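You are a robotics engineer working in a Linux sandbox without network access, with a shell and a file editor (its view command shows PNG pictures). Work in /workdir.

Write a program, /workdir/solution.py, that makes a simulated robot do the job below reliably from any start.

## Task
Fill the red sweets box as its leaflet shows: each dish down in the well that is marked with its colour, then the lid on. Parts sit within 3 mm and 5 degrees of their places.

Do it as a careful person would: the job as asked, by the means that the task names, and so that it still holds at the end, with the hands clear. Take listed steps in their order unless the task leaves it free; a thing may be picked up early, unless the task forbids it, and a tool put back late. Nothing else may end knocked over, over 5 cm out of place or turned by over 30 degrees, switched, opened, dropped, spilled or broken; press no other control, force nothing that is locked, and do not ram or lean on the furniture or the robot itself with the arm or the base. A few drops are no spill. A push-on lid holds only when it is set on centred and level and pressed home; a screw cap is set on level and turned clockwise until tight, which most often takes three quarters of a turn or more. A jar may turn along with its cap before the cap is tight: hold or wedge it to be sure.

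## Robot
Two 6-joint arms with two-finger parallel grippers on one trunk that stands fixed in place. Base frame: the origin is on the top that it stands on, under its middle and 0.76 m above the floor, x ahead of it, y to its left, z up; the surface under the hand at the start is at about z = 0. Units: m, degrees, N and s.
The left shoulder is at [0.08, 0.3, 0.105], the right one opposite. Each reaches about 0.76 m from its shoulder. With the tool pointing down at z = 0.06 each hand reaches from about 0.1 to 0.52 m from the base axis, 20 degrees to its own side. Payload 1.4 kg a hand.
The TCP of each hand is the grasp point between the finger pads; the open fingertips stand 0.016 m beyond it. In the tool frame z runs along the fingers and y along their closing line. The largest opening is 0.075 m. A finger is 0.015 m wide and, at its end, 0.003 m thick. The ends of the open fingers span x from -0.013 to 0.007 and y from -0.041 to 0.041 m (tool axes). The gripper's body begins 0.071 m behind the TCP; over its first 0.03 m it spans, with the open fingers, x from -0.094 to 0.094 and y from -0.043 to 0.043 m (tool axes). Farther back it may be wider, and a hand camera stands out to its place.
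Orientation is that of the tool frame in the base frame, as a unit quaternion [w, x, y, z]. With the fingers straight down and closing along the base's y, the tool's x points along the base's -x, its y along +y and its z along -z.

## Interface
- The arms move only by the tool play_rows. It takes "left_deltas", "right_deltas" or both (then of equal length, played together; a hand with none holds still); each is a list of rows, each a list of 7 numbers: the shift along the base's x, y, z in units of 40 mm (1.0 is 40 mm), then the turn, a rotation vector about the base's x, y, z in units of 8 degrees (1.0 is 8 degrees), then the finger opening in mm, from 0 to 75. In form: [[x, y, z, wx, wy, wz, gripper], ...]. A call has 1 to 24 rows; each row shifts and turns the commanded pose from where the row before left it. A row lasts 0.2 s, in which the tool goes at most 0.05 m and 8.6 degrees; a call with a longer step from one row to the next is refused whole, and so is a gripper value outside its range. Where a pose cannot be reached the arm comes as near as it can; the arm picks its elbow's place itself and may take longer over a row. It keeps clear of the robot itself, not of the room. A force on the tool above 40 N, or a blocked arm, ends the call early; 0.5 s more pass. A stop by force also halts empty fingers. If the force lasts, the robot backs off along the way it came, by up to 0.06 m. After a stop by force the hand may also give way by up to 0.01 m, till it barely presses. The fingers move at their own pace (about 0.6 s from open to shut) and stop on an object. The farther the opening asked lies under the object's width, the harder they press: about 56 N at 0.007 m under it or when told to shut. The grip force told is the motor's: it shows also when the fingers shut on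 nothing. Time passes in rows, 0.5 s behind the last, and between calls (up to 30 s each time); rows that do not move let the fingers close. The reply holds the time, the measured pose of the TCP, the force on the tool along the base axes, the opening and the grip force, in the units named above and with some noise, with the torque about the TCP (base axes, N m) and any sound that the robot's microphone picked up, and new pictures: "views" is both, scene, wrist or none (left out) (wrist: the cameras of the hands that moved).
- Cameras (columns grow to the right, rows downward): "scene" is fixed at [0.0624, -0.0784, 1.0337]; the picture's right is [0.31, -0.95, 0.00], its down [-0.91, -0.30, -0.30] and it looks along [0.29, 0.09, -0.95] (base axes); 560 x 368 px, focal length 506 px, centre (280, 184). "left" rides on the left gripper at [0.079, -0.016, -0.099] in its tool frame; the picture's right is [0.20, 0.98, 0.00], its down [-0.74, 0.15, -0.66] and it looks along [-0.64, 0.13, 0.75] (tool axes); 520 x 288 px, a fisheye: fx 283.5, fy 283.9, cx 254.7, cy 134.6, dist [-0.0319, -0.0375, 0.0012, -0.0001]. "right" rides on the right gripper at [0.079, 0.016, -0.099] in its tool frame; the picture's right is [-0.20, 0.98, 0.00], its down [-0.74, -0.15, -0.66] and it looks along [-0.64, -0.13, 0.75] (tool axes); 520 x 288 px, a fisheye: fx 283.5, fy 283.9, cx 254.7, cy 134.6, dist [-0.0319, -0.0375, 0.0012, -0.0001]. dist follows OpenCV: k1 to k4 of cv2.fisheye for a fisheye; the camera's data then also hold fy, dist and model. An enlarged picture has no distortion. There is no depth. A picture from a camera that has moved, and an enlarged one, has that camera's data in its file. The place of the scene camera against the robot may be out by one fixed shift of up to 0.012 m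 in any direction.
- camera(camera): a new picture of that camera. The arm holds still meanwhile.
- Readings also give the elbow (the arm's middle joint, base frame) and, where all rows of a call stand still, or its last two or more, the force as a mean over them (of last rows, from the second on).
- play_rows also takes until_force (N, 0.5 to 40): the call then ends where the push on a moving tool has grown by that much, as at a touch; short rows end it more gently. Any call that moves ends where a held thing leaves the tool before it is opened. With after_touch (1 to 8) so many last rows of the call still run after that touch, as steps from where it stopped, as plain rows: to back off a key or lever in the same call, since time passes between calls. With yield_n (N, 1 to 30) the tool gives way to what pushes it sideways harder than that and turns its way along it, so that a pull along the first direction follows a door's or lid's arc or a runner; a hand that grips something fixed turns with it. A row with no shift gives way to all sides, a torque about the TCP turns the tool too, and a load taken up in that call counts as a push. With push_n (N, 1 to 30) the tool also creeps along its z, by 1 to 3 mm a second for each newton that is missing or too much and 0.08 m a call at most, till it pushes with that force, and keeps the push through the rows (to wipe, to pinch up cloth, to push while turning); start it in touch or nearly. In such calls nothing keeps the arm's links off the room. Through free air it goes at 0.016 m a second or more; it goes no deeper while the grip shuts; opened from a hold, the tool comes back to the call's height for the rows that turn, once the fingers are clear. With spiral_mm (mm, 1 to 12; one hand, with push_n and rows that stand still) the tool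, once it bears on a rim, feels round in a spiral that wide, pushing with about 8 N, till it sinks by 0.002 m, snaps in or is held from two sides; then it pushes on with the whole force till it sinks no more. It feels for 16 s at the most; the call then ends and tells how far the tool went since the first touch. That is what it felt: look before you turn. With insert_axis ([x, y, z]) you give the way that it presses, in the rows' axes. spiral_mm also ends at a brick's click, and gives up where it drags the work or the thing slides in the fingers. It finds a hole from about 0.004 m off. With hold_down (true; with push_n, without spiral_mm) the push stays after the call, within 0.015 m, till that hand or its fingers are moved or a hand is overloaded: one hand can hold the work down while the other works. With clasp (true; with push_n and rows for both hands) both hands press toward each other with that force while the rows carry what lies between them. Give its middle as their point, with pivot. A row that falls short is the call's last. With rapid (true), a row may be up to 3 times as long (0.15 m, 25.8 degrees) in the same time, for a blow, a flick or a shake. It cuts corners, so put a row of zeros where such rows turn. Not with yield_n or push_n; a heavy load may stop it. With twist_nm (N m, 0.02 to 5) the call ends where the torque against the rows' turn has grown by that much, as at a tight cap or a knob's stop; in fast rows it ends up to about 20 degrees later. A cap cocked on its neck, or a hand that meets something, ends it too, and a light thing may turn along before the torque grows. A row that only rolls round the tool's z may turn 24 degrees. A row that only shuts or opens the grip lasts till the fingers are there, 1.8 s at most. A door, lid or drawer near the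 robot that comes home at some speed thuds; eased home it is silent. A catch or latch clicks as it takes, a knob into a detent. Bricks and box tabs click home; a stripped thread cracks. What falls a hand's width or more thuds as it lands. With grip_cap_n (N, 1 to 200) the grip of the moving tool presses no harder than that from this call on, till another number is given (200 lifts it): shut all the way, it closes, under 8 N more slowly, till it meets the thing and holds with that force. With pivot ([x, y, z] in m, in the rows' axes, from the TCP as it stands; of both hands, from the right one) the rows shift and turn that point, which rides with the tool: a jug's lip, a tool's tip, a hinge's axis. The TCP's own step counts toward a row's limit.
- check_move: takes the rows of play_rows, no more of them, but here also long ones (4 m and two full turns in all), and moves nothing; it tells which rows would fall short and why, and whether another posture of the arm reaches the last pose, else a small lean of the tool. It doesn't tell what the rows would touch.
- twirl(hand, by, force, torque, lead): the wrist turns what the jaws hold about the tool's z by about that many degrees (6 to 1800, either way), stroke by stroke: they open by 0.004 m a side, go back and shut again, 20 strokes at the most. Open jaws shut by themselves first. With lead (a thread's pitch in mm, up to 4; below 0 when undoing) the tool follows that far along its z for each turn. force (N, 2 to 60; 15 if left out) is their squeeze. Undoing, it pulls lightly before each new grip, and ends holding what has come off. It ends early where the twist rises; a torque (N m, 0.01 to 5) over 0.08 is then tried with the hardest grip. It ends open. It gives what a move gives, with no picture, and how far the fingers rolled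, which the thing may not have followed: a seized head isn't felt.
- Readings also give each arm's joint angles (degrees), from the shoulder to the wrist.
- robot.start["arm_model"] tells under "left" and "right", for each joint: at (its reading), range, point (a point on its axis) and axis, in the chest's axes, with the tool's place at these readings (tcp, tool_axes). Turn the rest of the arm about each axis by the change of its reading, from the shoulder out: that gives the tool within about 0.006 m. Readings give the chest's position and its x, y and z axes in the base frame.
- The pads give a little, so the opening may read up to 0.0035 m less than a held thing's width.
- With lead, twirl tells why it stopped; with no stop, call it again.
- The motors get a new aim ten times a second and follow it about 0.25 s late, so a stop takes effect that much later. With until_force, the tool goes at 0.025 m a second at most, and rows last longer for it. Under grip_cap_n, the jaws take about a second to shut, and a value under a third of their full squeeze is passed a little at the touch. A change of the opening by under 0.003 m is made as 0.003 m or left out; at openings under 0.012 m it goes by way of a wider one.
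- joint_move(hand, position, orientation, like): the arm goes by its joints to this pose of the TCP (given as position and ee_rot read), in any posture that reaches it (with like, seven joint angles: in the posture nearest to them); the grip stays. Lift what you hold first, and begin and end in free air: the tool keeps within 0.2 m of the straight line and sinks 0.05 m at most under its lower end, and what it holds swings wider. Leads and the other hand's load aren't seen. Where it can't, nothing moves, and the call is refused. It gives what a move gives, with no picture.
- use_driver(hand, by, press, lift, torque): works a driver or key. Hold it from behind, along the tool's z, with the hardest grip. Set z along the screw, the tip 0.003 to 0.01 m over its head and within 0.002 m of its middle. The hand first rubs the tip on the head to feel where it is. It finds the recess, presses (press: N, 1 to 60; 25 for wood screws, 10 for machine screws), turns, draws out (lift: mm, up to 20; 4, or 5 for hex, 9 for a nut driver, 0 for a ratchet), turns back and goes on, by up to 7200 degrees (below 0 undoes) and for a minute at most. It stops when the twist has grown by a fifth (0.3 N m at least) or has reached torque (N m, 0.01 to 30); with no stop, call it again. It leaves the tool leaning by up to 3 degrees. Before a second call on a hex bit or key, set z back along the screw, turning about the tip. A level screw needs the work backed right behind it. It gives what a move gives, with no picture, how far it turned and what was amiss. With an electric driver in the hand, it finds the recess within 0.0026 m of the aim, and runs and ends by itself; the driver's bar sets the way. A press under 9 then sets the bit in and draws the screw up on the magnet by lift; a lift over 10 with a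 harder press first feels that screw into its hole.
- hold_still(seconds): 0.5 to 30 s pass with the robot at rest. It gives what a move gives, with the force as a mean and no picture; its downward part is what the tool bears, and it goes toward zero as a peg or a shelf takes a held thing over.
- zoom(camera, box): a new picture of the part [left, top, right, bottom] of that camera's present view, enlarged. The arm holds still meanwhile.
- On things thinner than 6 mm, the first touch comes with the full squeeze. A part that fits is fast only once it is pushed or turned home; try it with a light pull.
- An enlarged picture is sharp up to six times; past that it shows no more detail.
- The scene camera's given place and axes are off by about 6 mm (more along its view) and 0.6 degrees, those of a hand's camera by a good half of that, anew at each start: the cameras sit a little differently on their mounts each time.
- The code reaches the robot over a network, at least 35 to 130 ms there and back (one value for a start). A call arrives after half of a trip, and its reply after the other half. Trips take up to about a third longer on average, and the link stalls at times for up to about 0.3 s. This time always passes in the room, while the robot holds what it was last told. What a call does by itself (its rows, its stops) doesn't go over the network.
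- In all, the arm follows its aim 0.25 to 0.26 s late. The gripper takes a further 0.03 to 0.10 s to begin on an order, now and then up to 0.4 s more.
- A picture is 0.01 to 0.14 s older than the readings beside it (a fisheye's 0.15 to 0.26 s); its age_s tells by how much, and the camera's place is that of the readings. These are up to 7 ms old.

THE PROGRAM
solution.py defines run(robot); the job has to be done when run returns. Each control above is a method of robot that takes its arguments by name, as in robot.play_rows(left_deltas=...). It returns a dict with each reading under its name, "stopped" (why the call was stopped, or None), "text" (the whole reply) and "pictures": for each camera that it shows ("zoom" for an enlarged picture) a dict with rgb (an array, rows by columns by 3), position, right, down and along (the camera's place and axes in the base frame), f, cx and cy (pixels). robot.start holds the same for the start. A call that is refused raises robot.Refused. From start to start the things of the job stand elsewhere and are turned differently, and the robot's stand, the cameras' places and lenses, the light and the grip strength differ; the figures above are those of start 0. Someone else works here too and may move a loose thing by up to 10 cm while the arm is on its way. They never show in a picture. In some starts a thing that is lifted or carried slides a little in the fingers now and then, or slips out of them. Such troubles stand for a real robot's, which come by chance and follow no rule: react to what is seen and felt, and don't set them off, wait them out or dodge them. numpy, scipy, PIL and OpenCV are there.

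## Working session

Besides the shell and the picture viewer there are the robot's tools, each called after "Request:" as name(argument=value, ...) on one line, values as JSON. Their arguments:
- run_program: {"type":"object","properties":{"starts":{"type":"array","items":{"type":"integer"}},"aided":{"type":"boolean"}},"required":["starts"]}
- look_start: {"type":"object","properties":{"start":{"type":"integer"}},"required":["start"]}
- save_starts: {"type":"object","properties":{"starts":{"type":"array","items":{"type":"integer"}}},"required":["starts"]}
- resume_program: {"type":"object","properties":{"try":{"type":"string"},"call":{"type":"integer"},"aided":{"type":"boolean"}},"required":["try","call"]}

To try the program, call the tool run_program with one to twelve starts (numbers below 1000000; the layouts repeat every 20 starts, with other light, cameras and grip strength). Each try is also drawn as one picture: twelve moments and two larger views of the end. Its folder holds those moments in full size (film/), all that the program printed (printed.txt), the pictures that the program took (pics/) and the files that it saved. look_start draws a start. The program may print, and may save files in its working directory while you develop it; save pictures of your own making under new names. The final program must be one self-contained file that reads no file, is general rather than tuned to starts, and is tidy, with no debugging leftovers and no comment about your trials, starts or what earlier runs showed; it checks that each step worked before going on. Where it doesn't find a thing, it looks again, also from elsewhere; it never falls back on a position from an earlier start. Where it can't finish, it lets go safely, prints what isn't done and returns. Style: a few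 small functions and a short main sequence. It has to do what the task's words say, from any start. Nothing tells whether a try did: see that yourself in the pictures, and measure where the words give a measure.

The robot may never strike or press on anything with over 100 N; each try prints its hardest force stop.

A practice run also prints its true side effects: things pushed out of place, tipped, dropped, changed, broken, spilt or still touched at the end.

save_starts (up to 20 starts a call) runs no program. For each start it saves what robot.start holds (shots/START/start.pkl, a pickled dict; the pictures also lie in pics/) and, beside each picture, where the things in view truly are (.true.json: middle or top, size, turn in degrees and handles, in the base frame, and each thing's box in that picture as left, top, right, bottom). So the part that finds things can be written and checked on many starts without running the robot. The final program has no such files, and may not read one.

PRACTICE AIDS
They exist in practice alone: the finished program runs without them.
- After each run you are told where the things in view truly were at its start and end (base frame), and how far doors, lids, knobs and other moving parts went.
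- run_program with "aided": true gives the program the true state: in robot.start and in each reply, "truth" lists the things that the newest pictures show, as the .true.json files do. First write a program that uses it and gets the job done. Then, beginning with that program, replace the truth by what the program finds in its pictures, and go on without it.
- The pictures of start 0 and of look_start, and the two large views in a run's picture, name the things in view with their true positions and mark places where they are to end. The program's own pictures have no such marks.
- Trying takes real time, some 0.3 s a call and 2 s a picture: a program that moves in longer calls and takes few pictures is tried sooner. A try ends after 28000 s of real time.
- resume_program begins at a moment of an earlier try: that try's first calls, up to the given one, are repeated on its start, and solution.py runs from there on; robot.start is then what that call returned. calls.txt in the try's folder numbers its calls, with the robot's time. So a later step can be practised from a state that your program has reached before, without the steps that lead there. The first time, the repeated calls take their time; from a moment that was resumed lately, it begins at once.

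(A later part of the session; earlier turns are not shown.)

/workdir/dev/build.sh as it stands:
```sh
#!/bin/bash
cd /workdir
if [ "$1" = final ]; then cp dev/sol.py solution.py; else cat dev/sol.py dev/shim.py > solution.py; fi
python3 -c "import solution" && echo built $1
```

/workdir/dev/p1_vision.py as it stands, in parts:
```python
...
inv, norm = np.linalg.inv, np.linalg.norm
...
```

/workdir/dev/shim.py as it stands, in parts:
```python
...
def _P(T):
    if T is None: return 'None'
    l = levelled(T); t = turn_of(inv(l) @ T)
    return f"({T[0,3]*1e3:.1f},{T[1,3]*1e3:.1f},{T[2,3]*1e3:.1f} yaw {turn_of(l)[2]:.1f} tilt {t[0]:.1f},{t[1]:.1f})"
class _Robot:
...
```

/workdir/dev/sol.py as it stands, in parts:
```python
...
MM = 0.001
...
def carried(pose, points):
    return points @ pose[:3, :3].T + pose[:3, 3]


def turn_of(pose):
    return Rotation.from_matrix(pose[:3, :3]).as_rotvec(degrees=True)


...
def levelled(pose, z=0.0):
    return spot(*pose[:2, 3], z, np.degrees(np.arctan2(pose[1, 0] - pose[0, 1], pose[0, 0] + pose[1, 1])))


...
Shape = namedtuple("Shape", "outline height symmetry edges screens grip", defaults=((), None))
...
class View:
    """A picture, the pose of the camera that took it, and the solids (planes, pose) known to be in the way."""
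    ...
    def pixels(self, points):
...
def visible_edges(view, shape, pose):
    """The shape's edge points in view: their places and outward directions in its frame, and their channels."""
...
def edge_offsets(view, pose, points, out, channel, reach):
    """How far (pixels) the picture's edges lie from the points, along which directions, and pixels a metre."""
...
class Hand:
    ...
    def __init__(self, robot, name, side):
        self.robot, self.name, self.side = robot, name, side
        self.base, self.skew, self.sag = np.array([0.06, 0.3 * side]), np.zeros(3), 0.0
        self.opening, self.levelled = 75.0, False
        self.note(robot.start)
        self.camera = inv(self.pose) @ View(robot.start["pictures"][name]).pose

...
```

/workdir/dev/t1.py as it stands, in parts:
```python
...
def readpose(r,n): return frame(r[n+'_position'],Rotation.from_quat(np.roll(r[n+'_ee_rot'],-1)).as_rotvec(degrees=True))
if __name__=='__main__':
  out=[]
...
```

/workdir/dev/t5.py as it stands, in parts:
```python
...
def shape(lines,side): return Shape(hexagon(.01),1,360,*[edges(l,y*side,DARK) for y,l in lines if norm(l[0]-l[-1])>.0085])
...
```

```bash
cd /workdir; cut -c1-260 runs/008_start1/log.txt | head -75
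```

```text
  [3 5s] left 20 rows d [-277.8  152.     7.6] [ 0.2  0.  69.8] -> [117.5 451.1 140.8] F [0.5, 0.0, 0.4] gap 0.075  
  [4 10s] right 20 rows d [-277.  -151.8    8.3] [ -0.2  -0.1 -69.5] -> [ 120.3 -451.4  138.5] F [0.4, -0.5, -0.4] gap 0.075  
[13 10s] < survey box(344.9,-14.8,0.0 yaw -0.2 tilt 0.0,0.0) red(401.8,182.0,0.0 yaw 22.1 tilt 0.0,0.0) white(153.8,42.0,0.0 yaw 14.4 tilt 0.0,0.0) orange(169.3,185.8,0.0 yaw 44.7 tilt 0.0,0.0) green(252.2,308.7,0.0 yaw -0.1 tilt 0.0,0.0) yellow(450.7,323.4,0.
[13 10s] > study_box left
  [14 24s] left 24 rows d [ 151.4 -324.2   -0.8] [  2.9  -5.7 -86.3] -> [271.2 126.3 139.9] F [-1.1, 0.9, -0.2] gap 0.075  
  [15 27s] left 8 rows d [  55.8 -119.4   -0. ] [ -1.4  -2.2 -31.8] -> [327.6   5.3 138.5] F [-1.2, 2.2, -0.6] gap 0.075  
  [16 27s] sight box True (359.1,6.7,2.6 yaw -0.7 tilt 1.9,0.5) shares 0.09 0.86 0.86 0.86 0.86 0.87  ([0.355, 0.0, 0.011], 0.0, 0)
  [17 28s] left 5 rows d [-10.1  39.2   4.3] [1.9 0.3 3.1] -> [316.2  44.9 142.4] F [0.5, -0.9, 1.1] gap 0.075  
  [18 28s] sight box True (361.8,4.3,-0.2 yaw -0.3 tilt 0.2,-0.2) shares 0.86  ([0.355, 0.0, 0.011], 0.0, 0)
[18 28s] < study_box (True, array([-1.2, -1.7,  0. ]), np.float64(-2.609096305161235), array([  82. ,  -15.7, -103.9]), array([15.2, 17. ,  0. ]), [np.float64(60.0), np.float64(0.0), np.float64(180.0), np.float64(120.0), np.float64(-60.0), np.float64(-120.0), 
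[18 28s] < survey box(361.4,3.7,0.0 yaw -0.3 tilt 0.0,-0.0) red(417.0,199.0,0.0 yaw 22.1 tilt 0.0,0.0) white(169.0,59.0,0.0 yaw 14.4 tilt 0.0,0.0) orange(184.5,202.8,0.0 yaw 44.7 tilt 0.0,0.0) green(267.5,325.7,0.0 yaw -0.1 tilt 0.0,0.0) yellow(465.9,340.4,0.0
[18 28s] > bring red
  [19 28s] < plan left direct=True grasp yaw -90 lean -10 goal (32.5,56.3,12.0 yaw 60.0 tilt 0.0,0.0)
  [20 32s] left 13 rows d [ 99.5 157.2 -43.3] [ -0.9   1.5 -22.8] -> [417.7 203.6 101.5] F [0.0, -0.2, 0.3] gap 0.0681  
  [21 32s] sight red True (418.2,201.4,-2.5 yaw 21.4 tilt 0.0,0.5) shares 1.00  ([0.417, 0.199, 0.015], 22.0, 0)
  [21 32s] > grip 
    [21 32s] > steer 
      [22 32s] sight red True (417.9,201.5,-1.2 yaw 21.4 tilt 0.1,0.5) shares 1.00  ([0.417, 0.199, 0.015], 22.0, 0)
      [23 34s] left 2 rows d [ -0.5   1.1 -38.5] [-0.4  0.7 -1. ] -> [416.9 203.4  61.7] F [0.7, -0.2, 1.5] gap 0.0681 {'until_force': 15} 
      [24 34s] sight red True (418.0,201.6,-2.0 yaw 21.6 tilt 0.2,-0.0) shares 0.99  ([0.417, 0.199, 0.015], 22.0, 0)
    [24 34s] < steer True
    [25 36s] left 2 rows d [  0.   0. -30.] [-0. -0.  0.] -> [417.5 202.8  33.4] F [0.7, -0.1, 0.3] gap 0.0681 {'until_force': 12} 
    [26 37s] left 3 rows d [0. 0. 0.] [0. 0. 0.] -> [417.3 203.2  33.3] F [1.2, 0.1, 2.5] gap 0.0555  
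  [26 37s] < grip True
  [27 39s] left 3 rows d [ 0.   0.  65.8] [-0.  0.  0.] -> [415.7 202.6  96.4] F [-1.0, 0.7, -0.3] gap 0.0555  
  [28 39s] sight red True (415.9,201.1,62.3 yaw 21.5 tilt 0.4,-0.3) shares 0.92  ([0.415, 0.199, 0.078], 22.0, 0)
  [29 42s] left 11 rows d [ -22.7 -141.4    2.7] [ 0.5 -1.9 38.1] -> [395.   62.   99.8] F [-1.8, 0.6, -2.2] gap 0.0555  
  [29 42s] > lower_into_box 
    [29 42s] > steer 
      [30 42s] sight red True (396.2,60.3,65.7 yaw 59.3 tilt -0.5,0.5) shares 0.95  ([0.393, 0.057, 0.08], 60.0, 0)
      [30 42s] sight box True (359.2,2.5,-0.4 yaw -0.3 tilt 0.7,-0.1) shares 0.71 0.71 0.71 0.70 0.56 0.71 REL (4.3,-2.5,53.4 yaw -0.4 tilt -0.8,1.2) ([0.355, 0.0, 0.011], 0.0, 0)
      [31 42s] left 1 rows d [-4.3 -3.2 -3.4] [1.4 0.1 0.4] -> [390.7  58.5  96.7] F [0.0, 0.8, -0.9] gap 0.0555  
      [32 42s] sight red True (391.8,57.6,62.6 yaw 59.7 tilt 0.4,-0.6) shares 0.96  ([0.39, 0.055, 0.077], 60.0, 1)
      [32 42s] sight box True (357.6,1.4,-0.4 yaw -0.4 tilt 0.6,-0.1) shares 0.70 0.70 0.70 0.71 0.71 0.70 REL (1.4,-0.9,50.3 yaw 0.1 tilt 0.3,-0.1) ([0.355, 0.0, 0.011], 0.0, 0)
      [33 44s] left 1 rows d [-1.6 -0.7 -0.3] [-0.2 -0.2 -0.1] -> [389.2  58.6  95.2] F [1.0, -1.5, -0.7] gap 0.0555  
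      [34 44s] sight red True (390.1,57.8,61.1 yaw 59.7 tilt 0.7,-0.6) shares 0.91  ([0.388, 0.055, 0.075], 60.0, 1)
      [34 44s] sight box True (358.3,1.6,0.1 yaw -0.3 tilt 0.6,-0.1) shares 0.68 0.67 0.70 0.69 0.56 0.69 REL (0.3,1.1,48.3 yaw 0.0 tilt 0.5,0.0) ([0.355, 0.0, 0.011], 0.0, 0)
      [35 44s] left 1 rows d [ 0.5 -0.7  1.7] [-0.2 -0.5 -0.1] -> [389.7  56.8  97. ] F [-0.6, 1.6, -1.8] gap 0.0555  
      [36 44s] sight red True (390.8,56.0,63.0 yaw 59.5 tilt 0.4,-0.8) shares 0.88  ([0.389, 0.053, 0.077], 60.0, 1)
      [36 44s] sight box True (358.0,1.8,0.5 yaw -0.4 tilt 0.5,-0.2) shares 0.77 0.77 0.77 0.77 0.58 0.77 REL (-1.1,-0.8,49.9 yaw -0.1 tilt 0.4,-0.3) ([0.355, 0.0, 0.011], 0.0, 0)
      [37 46s] left 1 rows d [-0.2  1.6  0.1] [-0.4 -0.2  0.1] -> [389.2  58.6  96.8] F [1.2, -0.9, -1.1] gap 0.0555  
      [38 46s] sight red True (390.6,57.6,62.7 yaw 60.0 tilt -0.1,-0.7) shares 0.89  ([0.388, 0.054, 0.077], 61.0, 1)
      [38 46s] sight box True (358.8,2.7,0.5 yaw -0.1 tilt 0.5,-0.2) shares 0.73 0.72 0.74 0.74 0.75 0.73 REL (-1.1,0.1,49.7 yaw 0.1 tilt -0.2,-0.2) ([0.355, 0.0, 0.011], 0.0, 0)
    [38 46s] < steer True
    [38 46s] > steer 
      [39 46s] sight red True (390.5,57.7,62.8 yaw 60.0 tilt -0.1,-0.8) shares 0.89  ([0.388, 0.054, 0.077], 61.0, 1)
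      [39 46s] sight box True (358.9,2.7,0.4 yaw -0.1 tilt 0.4,-0.3) shares 0.75 0.74 0.75 0.75 0.74 0.75 REL (-1.1,0.2,49.9 yaw 0.1 tilt -0.1,-0.3) ([0.355, 0.0, 0.011], 0.0, 0)
      [40 47s] left 1 rows d [  0.9   1.1 -11.9] [-0.2  0.2 -0.1] -> [389.8  59.7  84.5] F [1.9, -1.7, -0.2] gap 0.0555 {'until_force': 15} 
      [41 47s] sight red True (391.2,58.5,50.3 yaw 59.9 tilt -0.2,-0.4) shares 0.93  ([0.388, 0.055, 0.065], 61.0, 1)
      [41 47s] sight box True (360.3,1.5,-3.9 yaw -0.5 tilt -1.0,-0.1) shares 0.73 0.69 0.68 0.75 0.50 0.77 REL (-1.0,1.7,43.2 yaw 0.4 tilt 0.4,-1.2) ([0.355, 0.0, 0.011], 0.0, 0)
      [42 48s] left 1 rows d [ 2.2  0.6 -5.2] [-1.2  0.3 -0.4] -> [392.6  60.6  80.7] F [1.4, -0.7, -0.7] gap 0.0555  
      [43 48s] sight red True (393.7,58.8,46.7 yaw 59.8 tilt -0.5,0.9) shares 0.90  ([0.391, 0.055, 0.062], 60.0, 1)
      [43 48s] sight box True (359.8,0.7,-4.0 yaw -0.4 tilt -1.0,0.0) shares 0.71 0.71 0.71 0.29 0.72 0.72 REL (1.5,-0.2,39.7 yaw 0.2 tilt -0.0,0.0) ([0.355, 0.0, 0.011], 0.0, 0)
      [44 49s] left 1 rows d [-0.9 -1.2 -1.7] [ 0.  -0.  -0.2] -> [391.2  60.2  78.3] F [0.7, -0.4, 0.0] gap 0.0555  
      [45 49s] sight red True (392.2,58.4,44.3 yaw 59.6 tilt -0.3,0.9) shares 0.93  ([0.39, 0.056, 0.059], 60.0, 1)
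      [45 49s] sight box True (358.3,0.4,-3.7 yaw -0.6 tilt -0.9,-0.0) shares 0.76 0.75 0.76 0.76 0.33 0.76 REL (1.6,-0.0,36.9 yaw 0.3 tilt 0.1,0.1) ([0.355, 0.0, 0.011], 0.0, 0)
      [46 50s] left 1 rows d [-0.9 -1.4  1.2] [ 0.  -0.2 -0.3] -> [389.7  58.5  78.9] F [0.8, -0.6, -0.4] gap 0.0555  
      [47 50s] sight red True (390.9,56.6,44.9 yaw 59.2 tilt -0.7,1.0) shares 0.95  ([0.389, 0.055, 0.059], 60.0, 1)
      [47 50s] sight box True (358.2,-0.7,-2.7 yaw -0.6 tilt -1.0,-0.1) shares 0.75 0.75 0.73 0.73 0.74 0.74 REL (0.3,0.6,36.4 yaw -0.2 tilt -0.1,0.2) ([0.355, 0.0, 0.011], 0.0, 0)
    [47 50s] < steer True
    [47 50s] > steer 
      [48 50s] sight red True (390.9,56.6,44.9 yaw 59.2 tilt -0.8,0.9) shares 0.96  ([0.389, 0.055, 0.059], 60.0, 1)
      [48 50s] sight box True (358.4,-0.7,-2.8 yaw -0.6 tilt -1.1,-0.1) shares 0.75 0.75 0.74 0.75 0.74 0.75 REL (0.1,0.6,36.7 yaw -0.2 tilt -0.1,0.1) ([0.355, 0.0, 0.011], 0.0, 0)
      [49 52s] left 1 rows d [  0.6  -0.9 -20.7] [0.1 0.  0.2] -> [389.9  57.7  59.5] F [-2.0, 2.0, -1.5] gap 0.0555 {'until_force': 15} 
      [50 52s] sight red True (391.0,55.8,25.5 yaw 59.1 tilt -0.6,1.0) shares 0.97  ([0.389, 0.054, 0.04], 60.0, 1)
      [50 52s] sight box True (357.8,0.1,-3.3 yaw -0.7 tilt -0.7,-0.2) shares 0.72 0.73 0.72 0.72 0.72 0.72 REL (-0.4,-0.4,17.3 yaw -0.2 tilt -0.1,0.5) ([0.355, 0.0, 0.011], 0.0, 0)
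      [51 53s] left 1 rows d [-0.2  0.3 -1.3] [ 0.5 -0.2  0.2] -> [389.9  57.3  58. ] F [2.3, -2.0, -0.5] gap 0.0555  
      [52 53s] sight red True (391.3,55.7,24.0 yaw 58.9 tilt -0.7,0.3) shares 0.97  ([0.389, 0.054, 0.038], 60.0, 0)
      [52 53s] sight box True (358.3,0.3,-3.1 yaw -0.7 tilt -0.7,-0.3) shares 0.74 0.75 0.75 0.75 0.74 0.74 REL (-0.8,-0.4,15.5 yaw -0.4 tilt -0.1,-0.2) ([0.355, 0.0, 0.011], 0.0, 0)
      [53 54s] left 1 rows d [0.1 0.9 0.5] [-0.1  0.1  0.4] -> [390.   57.7  58. ] F [-1.1, 1.0, -0.8] gap 0.0555  
      [54 54s] sight red True (391.2,56.1,23.9 yaw 59.2 tilt -0.5,0.4) shares 0.98  ([0.389, 0.054, 0.039], 60.0, 0)
      [54 54s] sight box True (358.5,1.4,-1.8 yaw -0.4 tilt -0.5,-0.3) shares 0.73 0.73 0.73 0.73 0.41 0.70 REL (-1.3,-0.8,14.0 yaw -0.4 tilt 0.0,0.2) ([0.355, 0.0, 0.011], 0.0, 0)
      [55 55s] left 1 rows d [-0.1  1.5  2. ] [ 0.2 -0.1  0.4] -> [390.3  59.1  59.7] F [0.4, -1.8, 0.0] gap 0.0555  
      [56 55s] sight red True (391.6,57.6,25.7 yaw 59.8 tilt -0.5,0.3) shares 0.95  ([0.389, 0.054, 0.04], 60.0, 0)
      [56 55s] sight box True (359.5,1.5,-2.1 yaw -0.4 tilt -0.6,-0.3) shares 0.74 0.74 0.74 0.75 0.75 0.75 REL (-0.6,0.4,16.2 yaw 0.2 tilt 0.1,-0.1) ([0.355, 0.0, 0.011], 0.0, 0)
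```

```bash
cd /workdir && for s in 1 5; do grep -E "False|< bring|< plan|study_box|cpu" runs/008_start$s/log.txt | cut -c1-230 | head -50; echo; done
```

```text
[13 10s] > study_box left
[18 28s] < study_box (True, array([-1.2, -1.7,  0. ]), np.float64(-2.609096305161235), array([  82. ,  -15.7, -103.9]), array([15.2, 17. ,  0. ]), [np.float64(60.0), np.float64(0.0), np.float64(180.0), np.float64(120.0), np.float6
  [19 28s] < plan left direct=True grasp yaw -90 lean -10 goal (32.5,56.3,12.0 yaw 60.0 tilt 0.0,0.0)
[61 60s] < bring ('red', '(-0.3,1.4,0.0 yaw 0.1 tilt 0.0,0.0)')
  [62 60s] < plan right direct=True grasp yaw 90 lean -20 goal (65.0,0.0,12.0 yaw 0.0 tilt 0.0,0.0)
  [62 60s] > study_box right
  [67 74s] < study_box (True, array([-2.8, -2.8,  0. ]), np.float64(-0.17609862821549305), array([  83.8,   21.7, -104.3]), array([15.2, 17. ,  0. ]), [np.float64(60.0), np.float64(0.0), np.float64(180.0), np.float64(120.0), np.fl
  [68 74s] < plan right direct=True grasp yaw 90 lean -20 goal (65.0,0.0,12.0 yaw 0.0 tilt 0.0,0.0)
  [71 78s] < plan right direct=True grasp yaw 90 lean -20 goal (65.0,0.0,12.0 yaw 0.0 tilt 0.0,0.0)
[103 104s] < bring ('white', '(-2.5,2.1,0.0 yaw 0.2 tilt 0.0,0.0)')
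  [106 104s] < plan left direct=False grasp yaw -90 lean 10 goal (210.0,150.0,0.0 yaw 120.0 tilt 0.0,0.0)
[122 133s] < bring ('orange', 'None')
  [123 133s] < plan left direct=True grasp yaw 90 lean -0 goal (-65.0,0.0,12.0 yaw 180.0 tilt 0.0,0.0)
[154 162s] < bring ('orange', '(-1.4,0.6,0.0 yaw -0.1 tilt 0.0,0.0)')
  [155 162s] < plan left direct=True grasp yaw -90 lean -0 goal (-32.5,56.3,12.0 yaw 120.0 tilt 0.0,0.0)
      [160 170s] sight green False (265.7,330.4,0.3 yaw -1.0 tilt 0.8,0.9) shares 0.12 0.14 0.11 0.16 0.16  ([0.195, 0.365, 0.015], 2.0, 0)
    [160 170s] < steer False
  [160 170s] < grip False
[162 172s] < bring ('green', 'None')
  [163 172s] < plan left direct=True grasp yaw -90 lean -0 goal (-32.5,56.3,12.0 yaw 120.0 tilt 0.0,0.0)
  [166 173s] < plan left direct=True grasp yaw -90 lean -0 goal (-32.5,56.3,12.0 yaw 120.0 tilt 0.0,0.0)
[204 205s] < bring ('green', 'None')
  [205 205s] < plan left direct=True grasp yaw -90 lean -0 goal (-32.5,56.3,12.0 yaw 120.0 tilt 0.0,0.0)
    [241 230s] < steer False
  [241 230s] < lower_into_box False
[247 236s] < bring ('green', 'None')
  [248 236s] < plan left direct=True grasp yaw -90 lean -0 goal (-32.5,56.3,12.0 yaw 120.0 tilt 0.0,0.0)
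    [288 263s] < steer False
  [288 263s] < lower_into_box False
[294 269s] < bring ('green', 'None')
  [295 269s] < plan left direct=True grasp yaw -90 lean 30 goal (32.5,-56.3,12.0 yaw -60.0 tilt 0.0,0.0)
  [356 319s] < lower_into_box False
[363 332s] < bring ('yellow', 'None')
  [364 332s] < plan left direct=True grasp yaw -90 lean 40 goal (32.5,-56.3,12.0 yaw -60.0 tilt 0.0,0.0)
  [422 375s] < lower_into_box False
[429 387s] < bring ('yellow', 'None')
  [430 387s] < plan left direct=True grasp yaw -90 lean 40 goal (32.5,-56.3,12.0 yaw -60.0 tilt 0.0,0.0)
[471 420s] < bring ('yellow', 'None')
  [475 420s] < plan left direct=True grasp yaw -90 lean 40 goal (32.5,-56.3,12.0 yaw -60.0 tilt 0.0,0.0)
[522 452s] < bring ('yellow', 'None')
  [527 452s] < plan left direct=False grasp yaw -90 lean -0 goal (350.0,350.0,0.0 yaw 0.0 tilt 0.0,0.0)
[543 472s] < bring ('brown', 'None')
  [544 472s] < plan left direct=True grasp yaw 90 lean -20 goal (-32.5,-56.3,12.0 yaw -120.0 tilt 0.0,0.0)
[571 502s] < bring ('brown', '(-0.9,-1.2,0.0 yaw -0.1 tilt 0.0,0.0)')
  [572 502s] < plan right direct=True grasp yaw 30 lean -20 goal (0.0,0.0,12.0 yaw 60.0 tilt 0.0,0.0)
  [586 525s] sight pink False (467.3,-171.8,61.2 yaw 5.4 tilt 0.0,1.0) shares 0.55 0.55 0.55 0.55 0.55 0.55 0.55 0.55 0.55 0.55 0.31 0.27 0.29 0.55  ([0.47, -0.166, 0.086], 10.0, 0)
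[588 528s] < bring ('pink', 'None')
  [589 528s] < plan right direct=True grasp yaw 30 lean -20 goal (0.0,0.0,12.0 yaw 60.0 tilt 0.0,0.0)
  [591 528s] sight pink False (467.3,-171.8,61.2 yaw 5.4 tilt 0.0,1.0) shares 0.22 0.23 0.19 0.35 0.15 0.23 0.10 0.21 0.26 0.29 0.38  ([0.466, -0.165, 0.023], 3.0, 0)
[591 528s] < bring ('pink', 'None')

[13 10s] > study_box left
[18 28s] < study_box (True, array([0.5, 1.9, 0. ]), np.float64(-4.359874038116551), array([ 79.2, -16.7, -99.8]), array([-1.1,  2.4,  0. ]), [np.float64(60.0), np.float64(0.0), np.float64(180.0), np.float64(120.0), np.float64(-60.
  [19 28s] < plan left direct=True grasp yaw -90 lean -10 goal (32.5,56.3,12.0 yaw 60.0 tilt 0.0,0.0)
[59 63s] < bring ('red', '(-0.3,0.7,0.0 yaw -0.3 tilt 0.0,0.0)')
  [62 63s] < plan left direct=True grasp yaw -90 lean -20 goal (65.0,0.0,12.0 yaw 0.0 tilt 0.0,0.0)
[115 106s] < bring ('white', 'None')
  [117 106s] < plan left direct=True grasp yaw -90 lean -20 goal (65.0,0.0,12.0 yaw 0.0 tilt 0.0,0.0)
    [141 124s] < steer False
  [141 124s] < lower_into_box False
[147 130s] < bring ('white', 'None')
  [149 130s] < plan left direct=True grasp yaw -90 lean -20 goal (65.0,0.0,12.0 yaw 0.0 tilt 0.0,0.0)
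  [212 172s] < lower_into_box False
[218 179s] < bring ('white', 'None')
  [220 179s] < plan left direct=True grasp yaw -90 lean -20 goal (65.0,0.0,12.0 yaw 0.0 tilt 0.0,0.0)
  [223 181s] < plan left direct=True grasp yaw -90 lean -20 goal (65.0,0.0,12.0 yaw 0.0 tilt 0.0,0.0)
    [239 190s] < steer False
  [239 190s] < grip False
[241 193s] < bring ('white', 'None')
  [242 193s] < plan left direct=True grasp yaw 90 lean -0 goal (-65.0,0.0,12.0 yaw 180.0 tilt 0.0,0.0)
      [255 215s] sight box False (355.3,-9.2,-2.2 yaw -3.1 tilt -0.3,-0.9) shares 0.58 0.59 0.59 0.59 0.59 0.59 0.60 0.59 0.59 0.59 0.05 0.32 0.12 0.16 0.14 0.59 REL (-0.9,0.4,57.5 yaw 0.3 tilt 0.0,-0.3) ([0.355, 0.0, 0.011], 0.0,
    [255 215s] < steer False
  [255 215s] < lower_into_box False
[262 229s] < bring ('orange', 'None')
  [263 229s] < plan left direct=True grasp yaw 90 lean -0 goal (-65.0,0.0,12.0 yaw 180.0 tilt 0.0,0.0)
      [277 245s] sight box False (355.3,-9.2,-2.2 yaw -3.1 tilt -0.3,-0.9) shares 0.59 0.60 0.60 0.59 0.60 0.59 0.59 0.59 0.59 0.59 0.06 0.17 0.10 0.29 0.12 0.59 REL (-1.0,1.7,57.8 yaw 0.2 tilt 0.1,-0.3) ([0.355, 0.0, 0.011], 0.0,
    [277 245s] < steer False
  [277 245s] < lower_into_box False
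[284 259s] < bring ('orange', 'None')
  [285 259s] < plan left direct=True grasp yaw 90 lean -0 goal (-65.0,0.0,12.0 yaw 180.0 tilt 0.0,0.0)
[316 288s] < bring ('orange', '(-1.2,0.4,0.0 yaw 0.1 tilt 0.0,0.0)')
  [322 288s] < plan left direct=True grasp yaw -90 lean 20 goal (-32.5,56.3,12.0 yaw 120.0 tilt 0.0,0.0)
  [329 296s] < plan left direct=True grasp yaw -90 lean 10 goal (-32.5,56.3,12.0 yaw 120.0 tilt 0.0,0.0)
[340 309s] < bring ('green', 'None')
  [341 309s] < plan left direct=True grasp yaw -90 lean -0 goal (-32.5,56.3,12.0 yaw 120.0 tilt 0.0,0.0)
  [344 310s] < plan left direct=True grasp yaw -90 lean -0 goal (-32.5,56.3,12.0 yaw 120.0 tilt 0.0,0.0)
      [349 315s] sight green False (168.2,334.4,58.9 yaw 99.8 tilt -0.4,0.6) shares 0.38 0.31 0.32 0.48 0.53 0.53 0.47  ([0.208, 0.354, 0.015], 103.0, 0)
    [349 315s] < steer False
  [349 315s] < grip False
[351 317s] < bring ('green', 'None')
  [359 317s] < plan left direct=True grasp yaw -75 lean -0 goal (-32.5,56.3,12.0 yaw 120.0 tilt 0.0,0.0)
  [361 320s] sight green False (168.2,334.4,58.9 yaw 99.8 tilt -0.4,0.6) shares 0.35 0.56 0.57 0.44 0.57 0.57 0.56 0.56 0.43 0.27 0.56 0.19 0.23 0.19 0.57 0.57 0.56  ([0.208, 0.354, 0.015], 103.0, 0)
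[361 320s] < bring ('green', 'None')
  [374 324s] < plan left direct=True grasp yaw -90 lean 10 goal (-32.5,56.3,12.0 yaw 120.0 tilt 0.0,0.0)
    [388 348s] < steer False
  [388 348s] < lower_into_box False
[394 359s] < bring ('green', 'None')
  [395 359s] < plan left direct=True grasp yaw -90 lean 20 goal (32.5,-56.3,12.0 yaw -60.0 tilt 0.0,0.0)
[428 393s] < bring ('yellow', 'None')
  [432 393s] < plan left direct=True grasp yaw -90 lean 30 goal (32.5,-56.3,12.0 yaw -60.0 tilt 0.0,0.0)
      [467 419s] sight box False (350.9,-7.5,-0.0 yaw -2.3 tilt 0.2,2.9) shares 0.57 0.58 0.57 0.34 0.45 0.58 0.58 0.59 0.57 0.14 0.04 0.25 0.10 0.05 0.59 REL (-0.0,-0.9,14.4 yaw 0.1 tilt 0.1,-0.2) ([0.355, 0.0, 0.011], 0.0, 0)
```

```bash
cd /workdir/dev && cat > ov.py <<'E'
import sys,pickle,glob
sys.path.insert(0,'/workdir/dev')
from sol import *
import sol
np.set_printoptions(precision=1,suppress=True,linewidth=200)
def P(T):
    l = levelled(T); t = turn_of(inv(l) @ T)
    return f"({T[0,3]*1e3:.1f},{T[1,3]*1e3:.1f},{T[2,3]*1e3:.1f} yaw {turn_of(l)[2]:.1f} tilt {t[0]:.1f},{t[1]:.1f})"
def load(run):
    return pickle.load(open(glob.glob(f'/workdir/runs/{run}')[-1]+'/rec.pkl','rb'))
def mkview(k,pic):
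    v=View(pic); v.pose=k['vpose']; v.screens=k['screens']; return v
def canvas(v,k): return cv2.resize(v.picture['rgb'][:,:,::-1],None,fx=k,fy=k,interpolation=cv2.INTER_CUBIC)
def dots(im,uv,k,col,r=1):
    for p in (uv+.5)*k-.5: cv2.circle(im,tuple(np.round(p*16).astype(int).tolist()),int(r*16),col,-1,cv2.LINE_AA,4)
def show(im,v,shape,pose,k,r=1.2):
    pts,out,ch=visible_edges(v,shape,pose)
    if len(pts)==0: return im
    off,ac,sc=edge_offsets(v,pose,pts,out,ch,MM)
    good=np.abs(off-np.clip(np.nanmedian(off),-1,1))<1.3*np.maximum(.3*MM*sc,.6)
    uv=v.pixels(carried(pose,pts))
    dots(im,uv[good],k,(255,255,0),r); dots(im,uv[~good],k,(255,0,255),r)
    return im
def sheet(ims,cols,path='/workdir/tmp/a.png'):
    h=max(i.shape[0] for i in ims); w=max(i.shape[1] for i in ims)
    ims=[cv2.copyMakeBorder(i,0,h-i.shape[0],0,w-i.shape[1],0) for i in ims]
    while len(ims)%cols: ims.append(ims[0]*0)
    cv2.imwrite(path,np.vstack([np.hstack(ims[i:i+cols]) for i in range(0,len(ims),cols)]))
if __name__=='__main__':
    rec=load(sys.argv[1]); k=float(sys.argv[2]); ims=[]
    for n in map(int,sys.argv[3:]):
        im=None
        for name,a,pic in rec:
            if name=='sight' and a['n']==n:
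                v=mkview(a,pic)
                if im is None: im=canvas(v,k)
                show(im,v,Shape(*a['shape']),a['pose'],k,1.2 if k>1.4 else .8)
        if im is None:
            r=[r for name,a,r in rec if name!='sight'][n]; im=canvas(View(list(r['pictures'].values())[0]),k)
        cv2.putText(im,str(n),(5,20),0,.7,(0,255,255),2); ims.append(im)
    sheet(ims,max(1,int(1600/(520*k))))
E
python3 ov.py 008_start1 3 39 41
```

```text
(no output)
```

View /workdir/tmp/a.png

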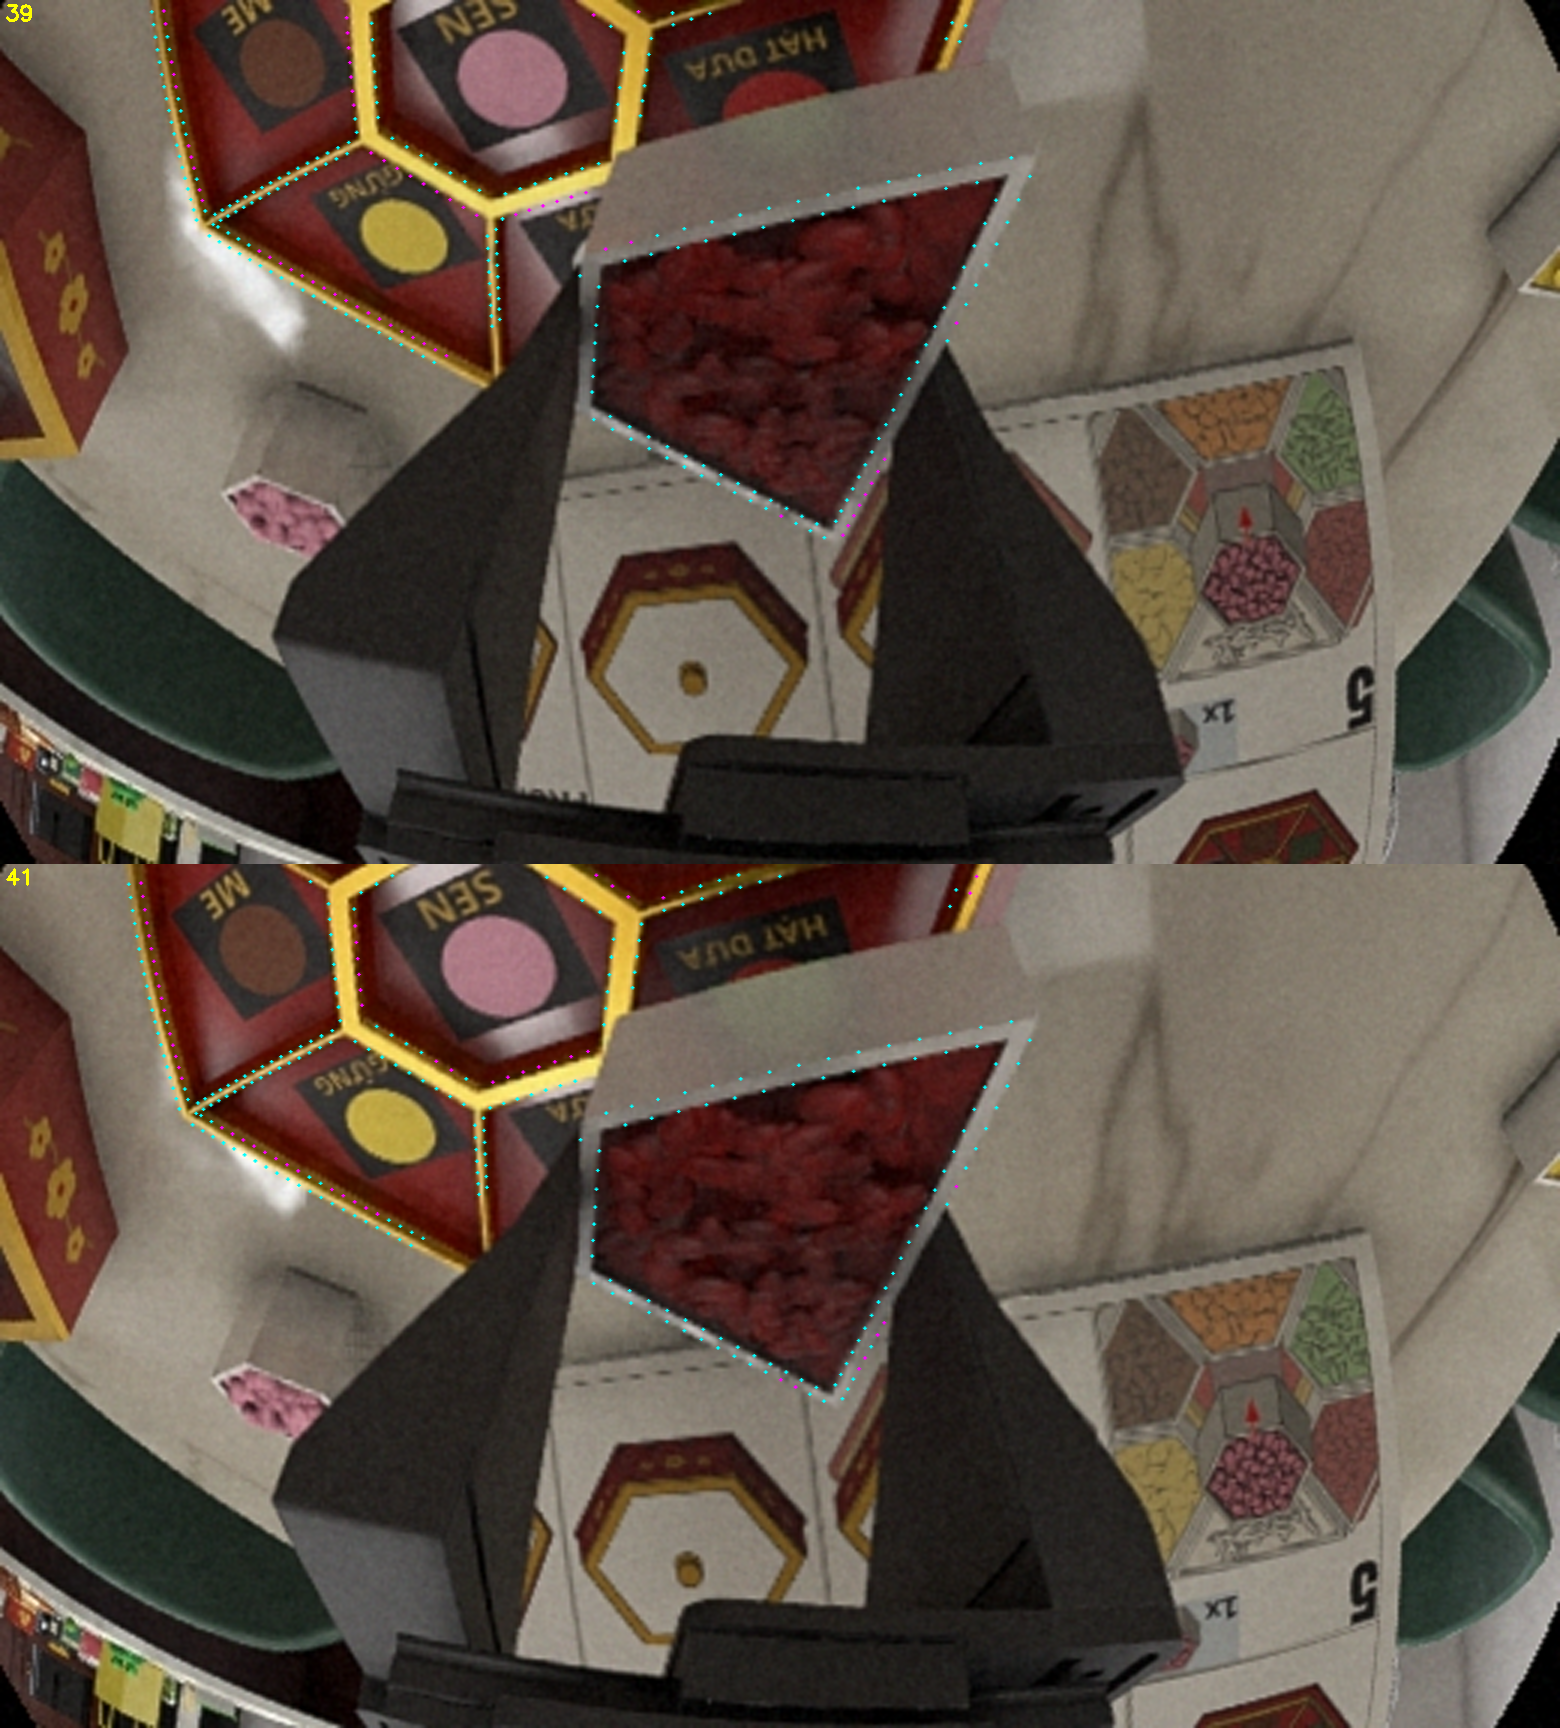

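```bash
cd /workdir/dev && sed -n '/^  \[166 /,/^\[204 /p' ../runs/008_start1/log.txt | cut -c1-250 | tail -12; sed -n '/^  \[329 /,/^\[351 /p' ../runs/008_start5/log.txt | cut -c1-250 | tail -32;  python3 ov.py 008_start1 1.5 198 204 241 356 586 471; cp ../tmp/a.png ../tmp/b.png; python3 ov.py 008_start5 1.5 112 115 255 349 467 239
```

```text
      [199 200s] sight green True (326.5,60.8,25.5 yaw 118.8 tilt -0.2,0.9) shares 0.84 0.84 0.84 0.84 0.43 0.84  ([0.323, 0.058, 0.041], 120.0, 0)
      [199 200s] sight box True (358.9,3.2,-1.5 yaw -1.3 tilt -0.5,-0.8) shares 0.63 0.63 0.62 0.62 0.64 0.64 REL (0.7,0.6,15.9 yaw 0.1 tilt 0.2,0.0) ([0.355, 0.0, 0.011], 0.0, 0)
    [199 200s] < steer True
    [200 202s] left 1 rows d [  0.   0. -18.] [ 0. -0.  0.] -> [323.6  59.4  45.4] F [-1.0, -0.4, 0.3] gap 0.0555 {'until_force': 10} stopped in row 1 (left hand): the force on the tool changed by as much as was asked; the commanded pose now lies on 
    [201 202s] sight green True (325.8,59.5,11.6 yaw 118.8 tilt -0.1,1.0) shares 0.83 0.85 0.83 0.82 0.83 0.83  ([0.323, 0.056, 0.027], 120.0, 0)
    [201 202s] sight box True (359.2,3.1,-2.3 yaw -1.2 tilt -0.1,-0.5) shares 0.64 0.64 0.65 0.45 0.65 0.64 REL (0.5,1.9,2.4 yaw -0.1 tilt 0.3,0.6) ([0.355, 0.0, 0.011], 0.0, 0)
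  [201 202s] < lower_into_box True
  [202 204s] left 3 rows d [0. 0. 0.] [0. 0. 0.] -> [323.5  59.3  45. ] F [-0.5, -0.4, 0.0] gap 0.0654  
  [203 205s] left 2 rows d [ 0.  0. 50.] [0. 0. 0.] -> [321.7  60.5  93. ] F [-1.0, -0.3, -0.3] gap 0.0654  
  [204 205s] sight green True (325.2,59.2,13.9 yaw 118.7 tilt -0.2,1.0) shares 1.00  ([0.324, 0.056, 0.027], 120.0, 0)
  [204 205s] sight box True (359.1,2.9,-2.2 yaw -2.0 tilt 0.4,-1.9) shares 0.73 0.73 0.72 0.73 0.74 0.73 REL (0.5,3.0,4.9 yaw 0.7 tilt 1.6,0.3) ([0.355, 0.0, 0.011], 0.0, 0)
[204 205s] < bring ('green', 'None')
  [331 299s] sight green True (201.1,341.7,-1.8 yaw 91.0 tilt 0.3,0.8) shares 1.00  ([0.203, 0.342, 0.015], 94.0, 0)
  [331 299s] > grip 
    [331 299s] > steer 
      [332 299s] sight green True (201.4,341.7,-1.6 yaw 90.9 tilt 0.2,1.1) shares 1.00  ([0.203, 0.342, 0.015], 94.0, 0)
      [333 301s] left 2 rows d [ -1.2  -1.5 -34.8] [-0.8 -0.7 -0.4] -> [200.5 342.1  65.4] F [1.3, 0.4, 0.7] gap 0.0683 {'until_force': 15} 
      [334 301s] sight green True (201.4,342.3,-2.1 yaw 90.9 tilt 0.4,1.0) shares 0.98  ([0.203, 0.342, 0.015], 94.0, 0)
    [334 301s] < steer True
    [335 303s] left 2 rows d [  0.   0. -30.] [-0.  0.  0.] -> [200.8 342.8  35.4] F [0.4, 1.0, -1.1] gap 0.0683 {'until_force': 12} 
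    [336 305s] left 3 rows d [0. 0. 0.] [0. 0. 0.] -> [200.9 342.5  34.9] F [-0.3, -0.2, 0.3] gap 0.0553  
  [336 305s] < grip True
  [337 306s] left 3 rows d [ 0.   0.  66.7] [0. 0. 0.] -> [200.6 342.1 100.5] F [-0.8, 0.7, -0.7] gap 0.0  stopped in row 3 (left hand): the held thing left the tool; the commanded pose is now the measured one stopped in row 3 (left hand): the held t
  [339 308s] left 3 rows d [0. 0. 0.] [0. 0. 0.] -> [201.  342.1 100.6] F [-0.4, 0.6, 0.1] gap 0.0655  
  [340 309s] left 2 rows d [ 0.  0. 50.] [ 0. -0. -0.] -> [202.  342.4 147.6] F [0.0, -1.4, -1.1] gap 0.0655  
[340 309s] < bring ('green', 'None')
[340 309s] < survey box(353.0,-11.4,0.9 yaw -2.8 tilt 0.2,0.2) white(421.3,-11.7,22.3 yaw -1.7 tilt -7.2,2.4) green(201.1,341.9,63.5 yaw 90.9 tilt 0.3,1.0) yellow(449.6,326.9,0.0 yaw -12.1 tilt 0.0,0.0) brown(339.9,321.0,0.0 yaw 15.8 tilt 0.0,0.0) pi
[340 309s] > bring green
  [341 309s] < plan left direct=True grasp yaw -90 lean -0 goal (-32.5,56.3,12.0 yaw 120.0 tilt 0.0,0.0)
  [342 310s] left 2 rows d [-2.7  0.  17.3] [ 0.1 -9.5  0.1] -> [197.7 341.8 167.4] F [-0.7, -0.4, -1.0] gap 0.0683  
  [343 310s] sight green True (174.0,338.7,59.7 yaw 99.9 tilt -0.1,0.6) shares 0.10 0.79 0.45 0.79 0.53 0.78  ([0.208, 0.354, 0.015], 103.0, 0)
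  [344 310s] < plan left direct=True grasp yaw -90 lean -0 goal (-32.5,56.3,12.0 yaw 120.0 tilt 0.0,0.0)
  [345 312s] left 2 rows d [-25.8  -3.2  -6.3] [ 0.4 -0.6  8.7] -> [173.7 338.9 161.6] F [2.4, -0.1, 1.0] gap 0.0683  
  [346 312s] sight green True (166.4,333.8,60.7 yaw 99.9 tilt -0.2,0.5) shares 0.43 0.55 0.62 0.47 0.41 0.62  ([0.208, 0.354, 0.015], 103.0, 0)
  [346 312s] > grip 
    [346 312s] > steer 
      [347 312s] sight green True (168.2,334.4,58.9 yaw 99.8 tilt -0.4,0.6) shares 0.60 0.60 0.39 0.60 0.38 0.60  ([0.208, 0.354, 0.015], 103.0, 0)
      [348 315s] left 2 rows d [ -7.9  -4.2 -36.3] [ 0.2 -0.3  0.2] -> [164.4 333.9 125.5] F [-0.1, 0.9, 0.9] gap 0.0683 {'until_force': 15} 
      [349 315s] sight green False (168.2,334.4,58.9 yaw 99.8 tilt -0.4,0.6) shares 0.38 0.31 0.32 0.48 0.53 0.53 0.47  ([0.208, 0.354, 0.015], 103.0, 0)
    [349 315s] < steer False
  [349 315s] < grip False
  [350 316s] left 3 rows d [0. 0. 0.] [0. 0. 0.] -> [164.2 333.8 125.5] F [-0.7, 0.8, 0.1] gap 0.0655  
  [351 317s] left 2 rows d [ 0.  0. 50.] [ 0. -0.  0.] -> [165.5 334.6 158. ] F [-0.2, -0.2, -0.1] gap 0.0655   left hand out of reach, approached as far as the arm can: row 2 (row 2: joint 4 at its end (1 is at the shoulder); short by 0.016 m and 0.
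[351 317s] < bring ('green', 'None')Traceback (most recent call last):
  File "/workdir/dev/ov.py", line 39, in <module>
    r=[r for name,a,r in rec if name!='sight'][n]; im=canvas(View(list(r['pictures'].values())[0]),k)
                                                                  ~~~~~~~~~~~~~~~~~~~~~~~~~~~~^^^
IndexError: list index out of range
Traceback (most recent call last):
  File "/workdir/dev/ov.py", line 39, in <module>
    r=[r for name,a,r in rec if name!='sight'][n]; im=canvas(View(list(r['pictures'].values())[0]),k)
                                                                  ~~~~~~~~~~~~~~~~~~~~~~~~~~~~^^^
IndexError: list index out of range
```

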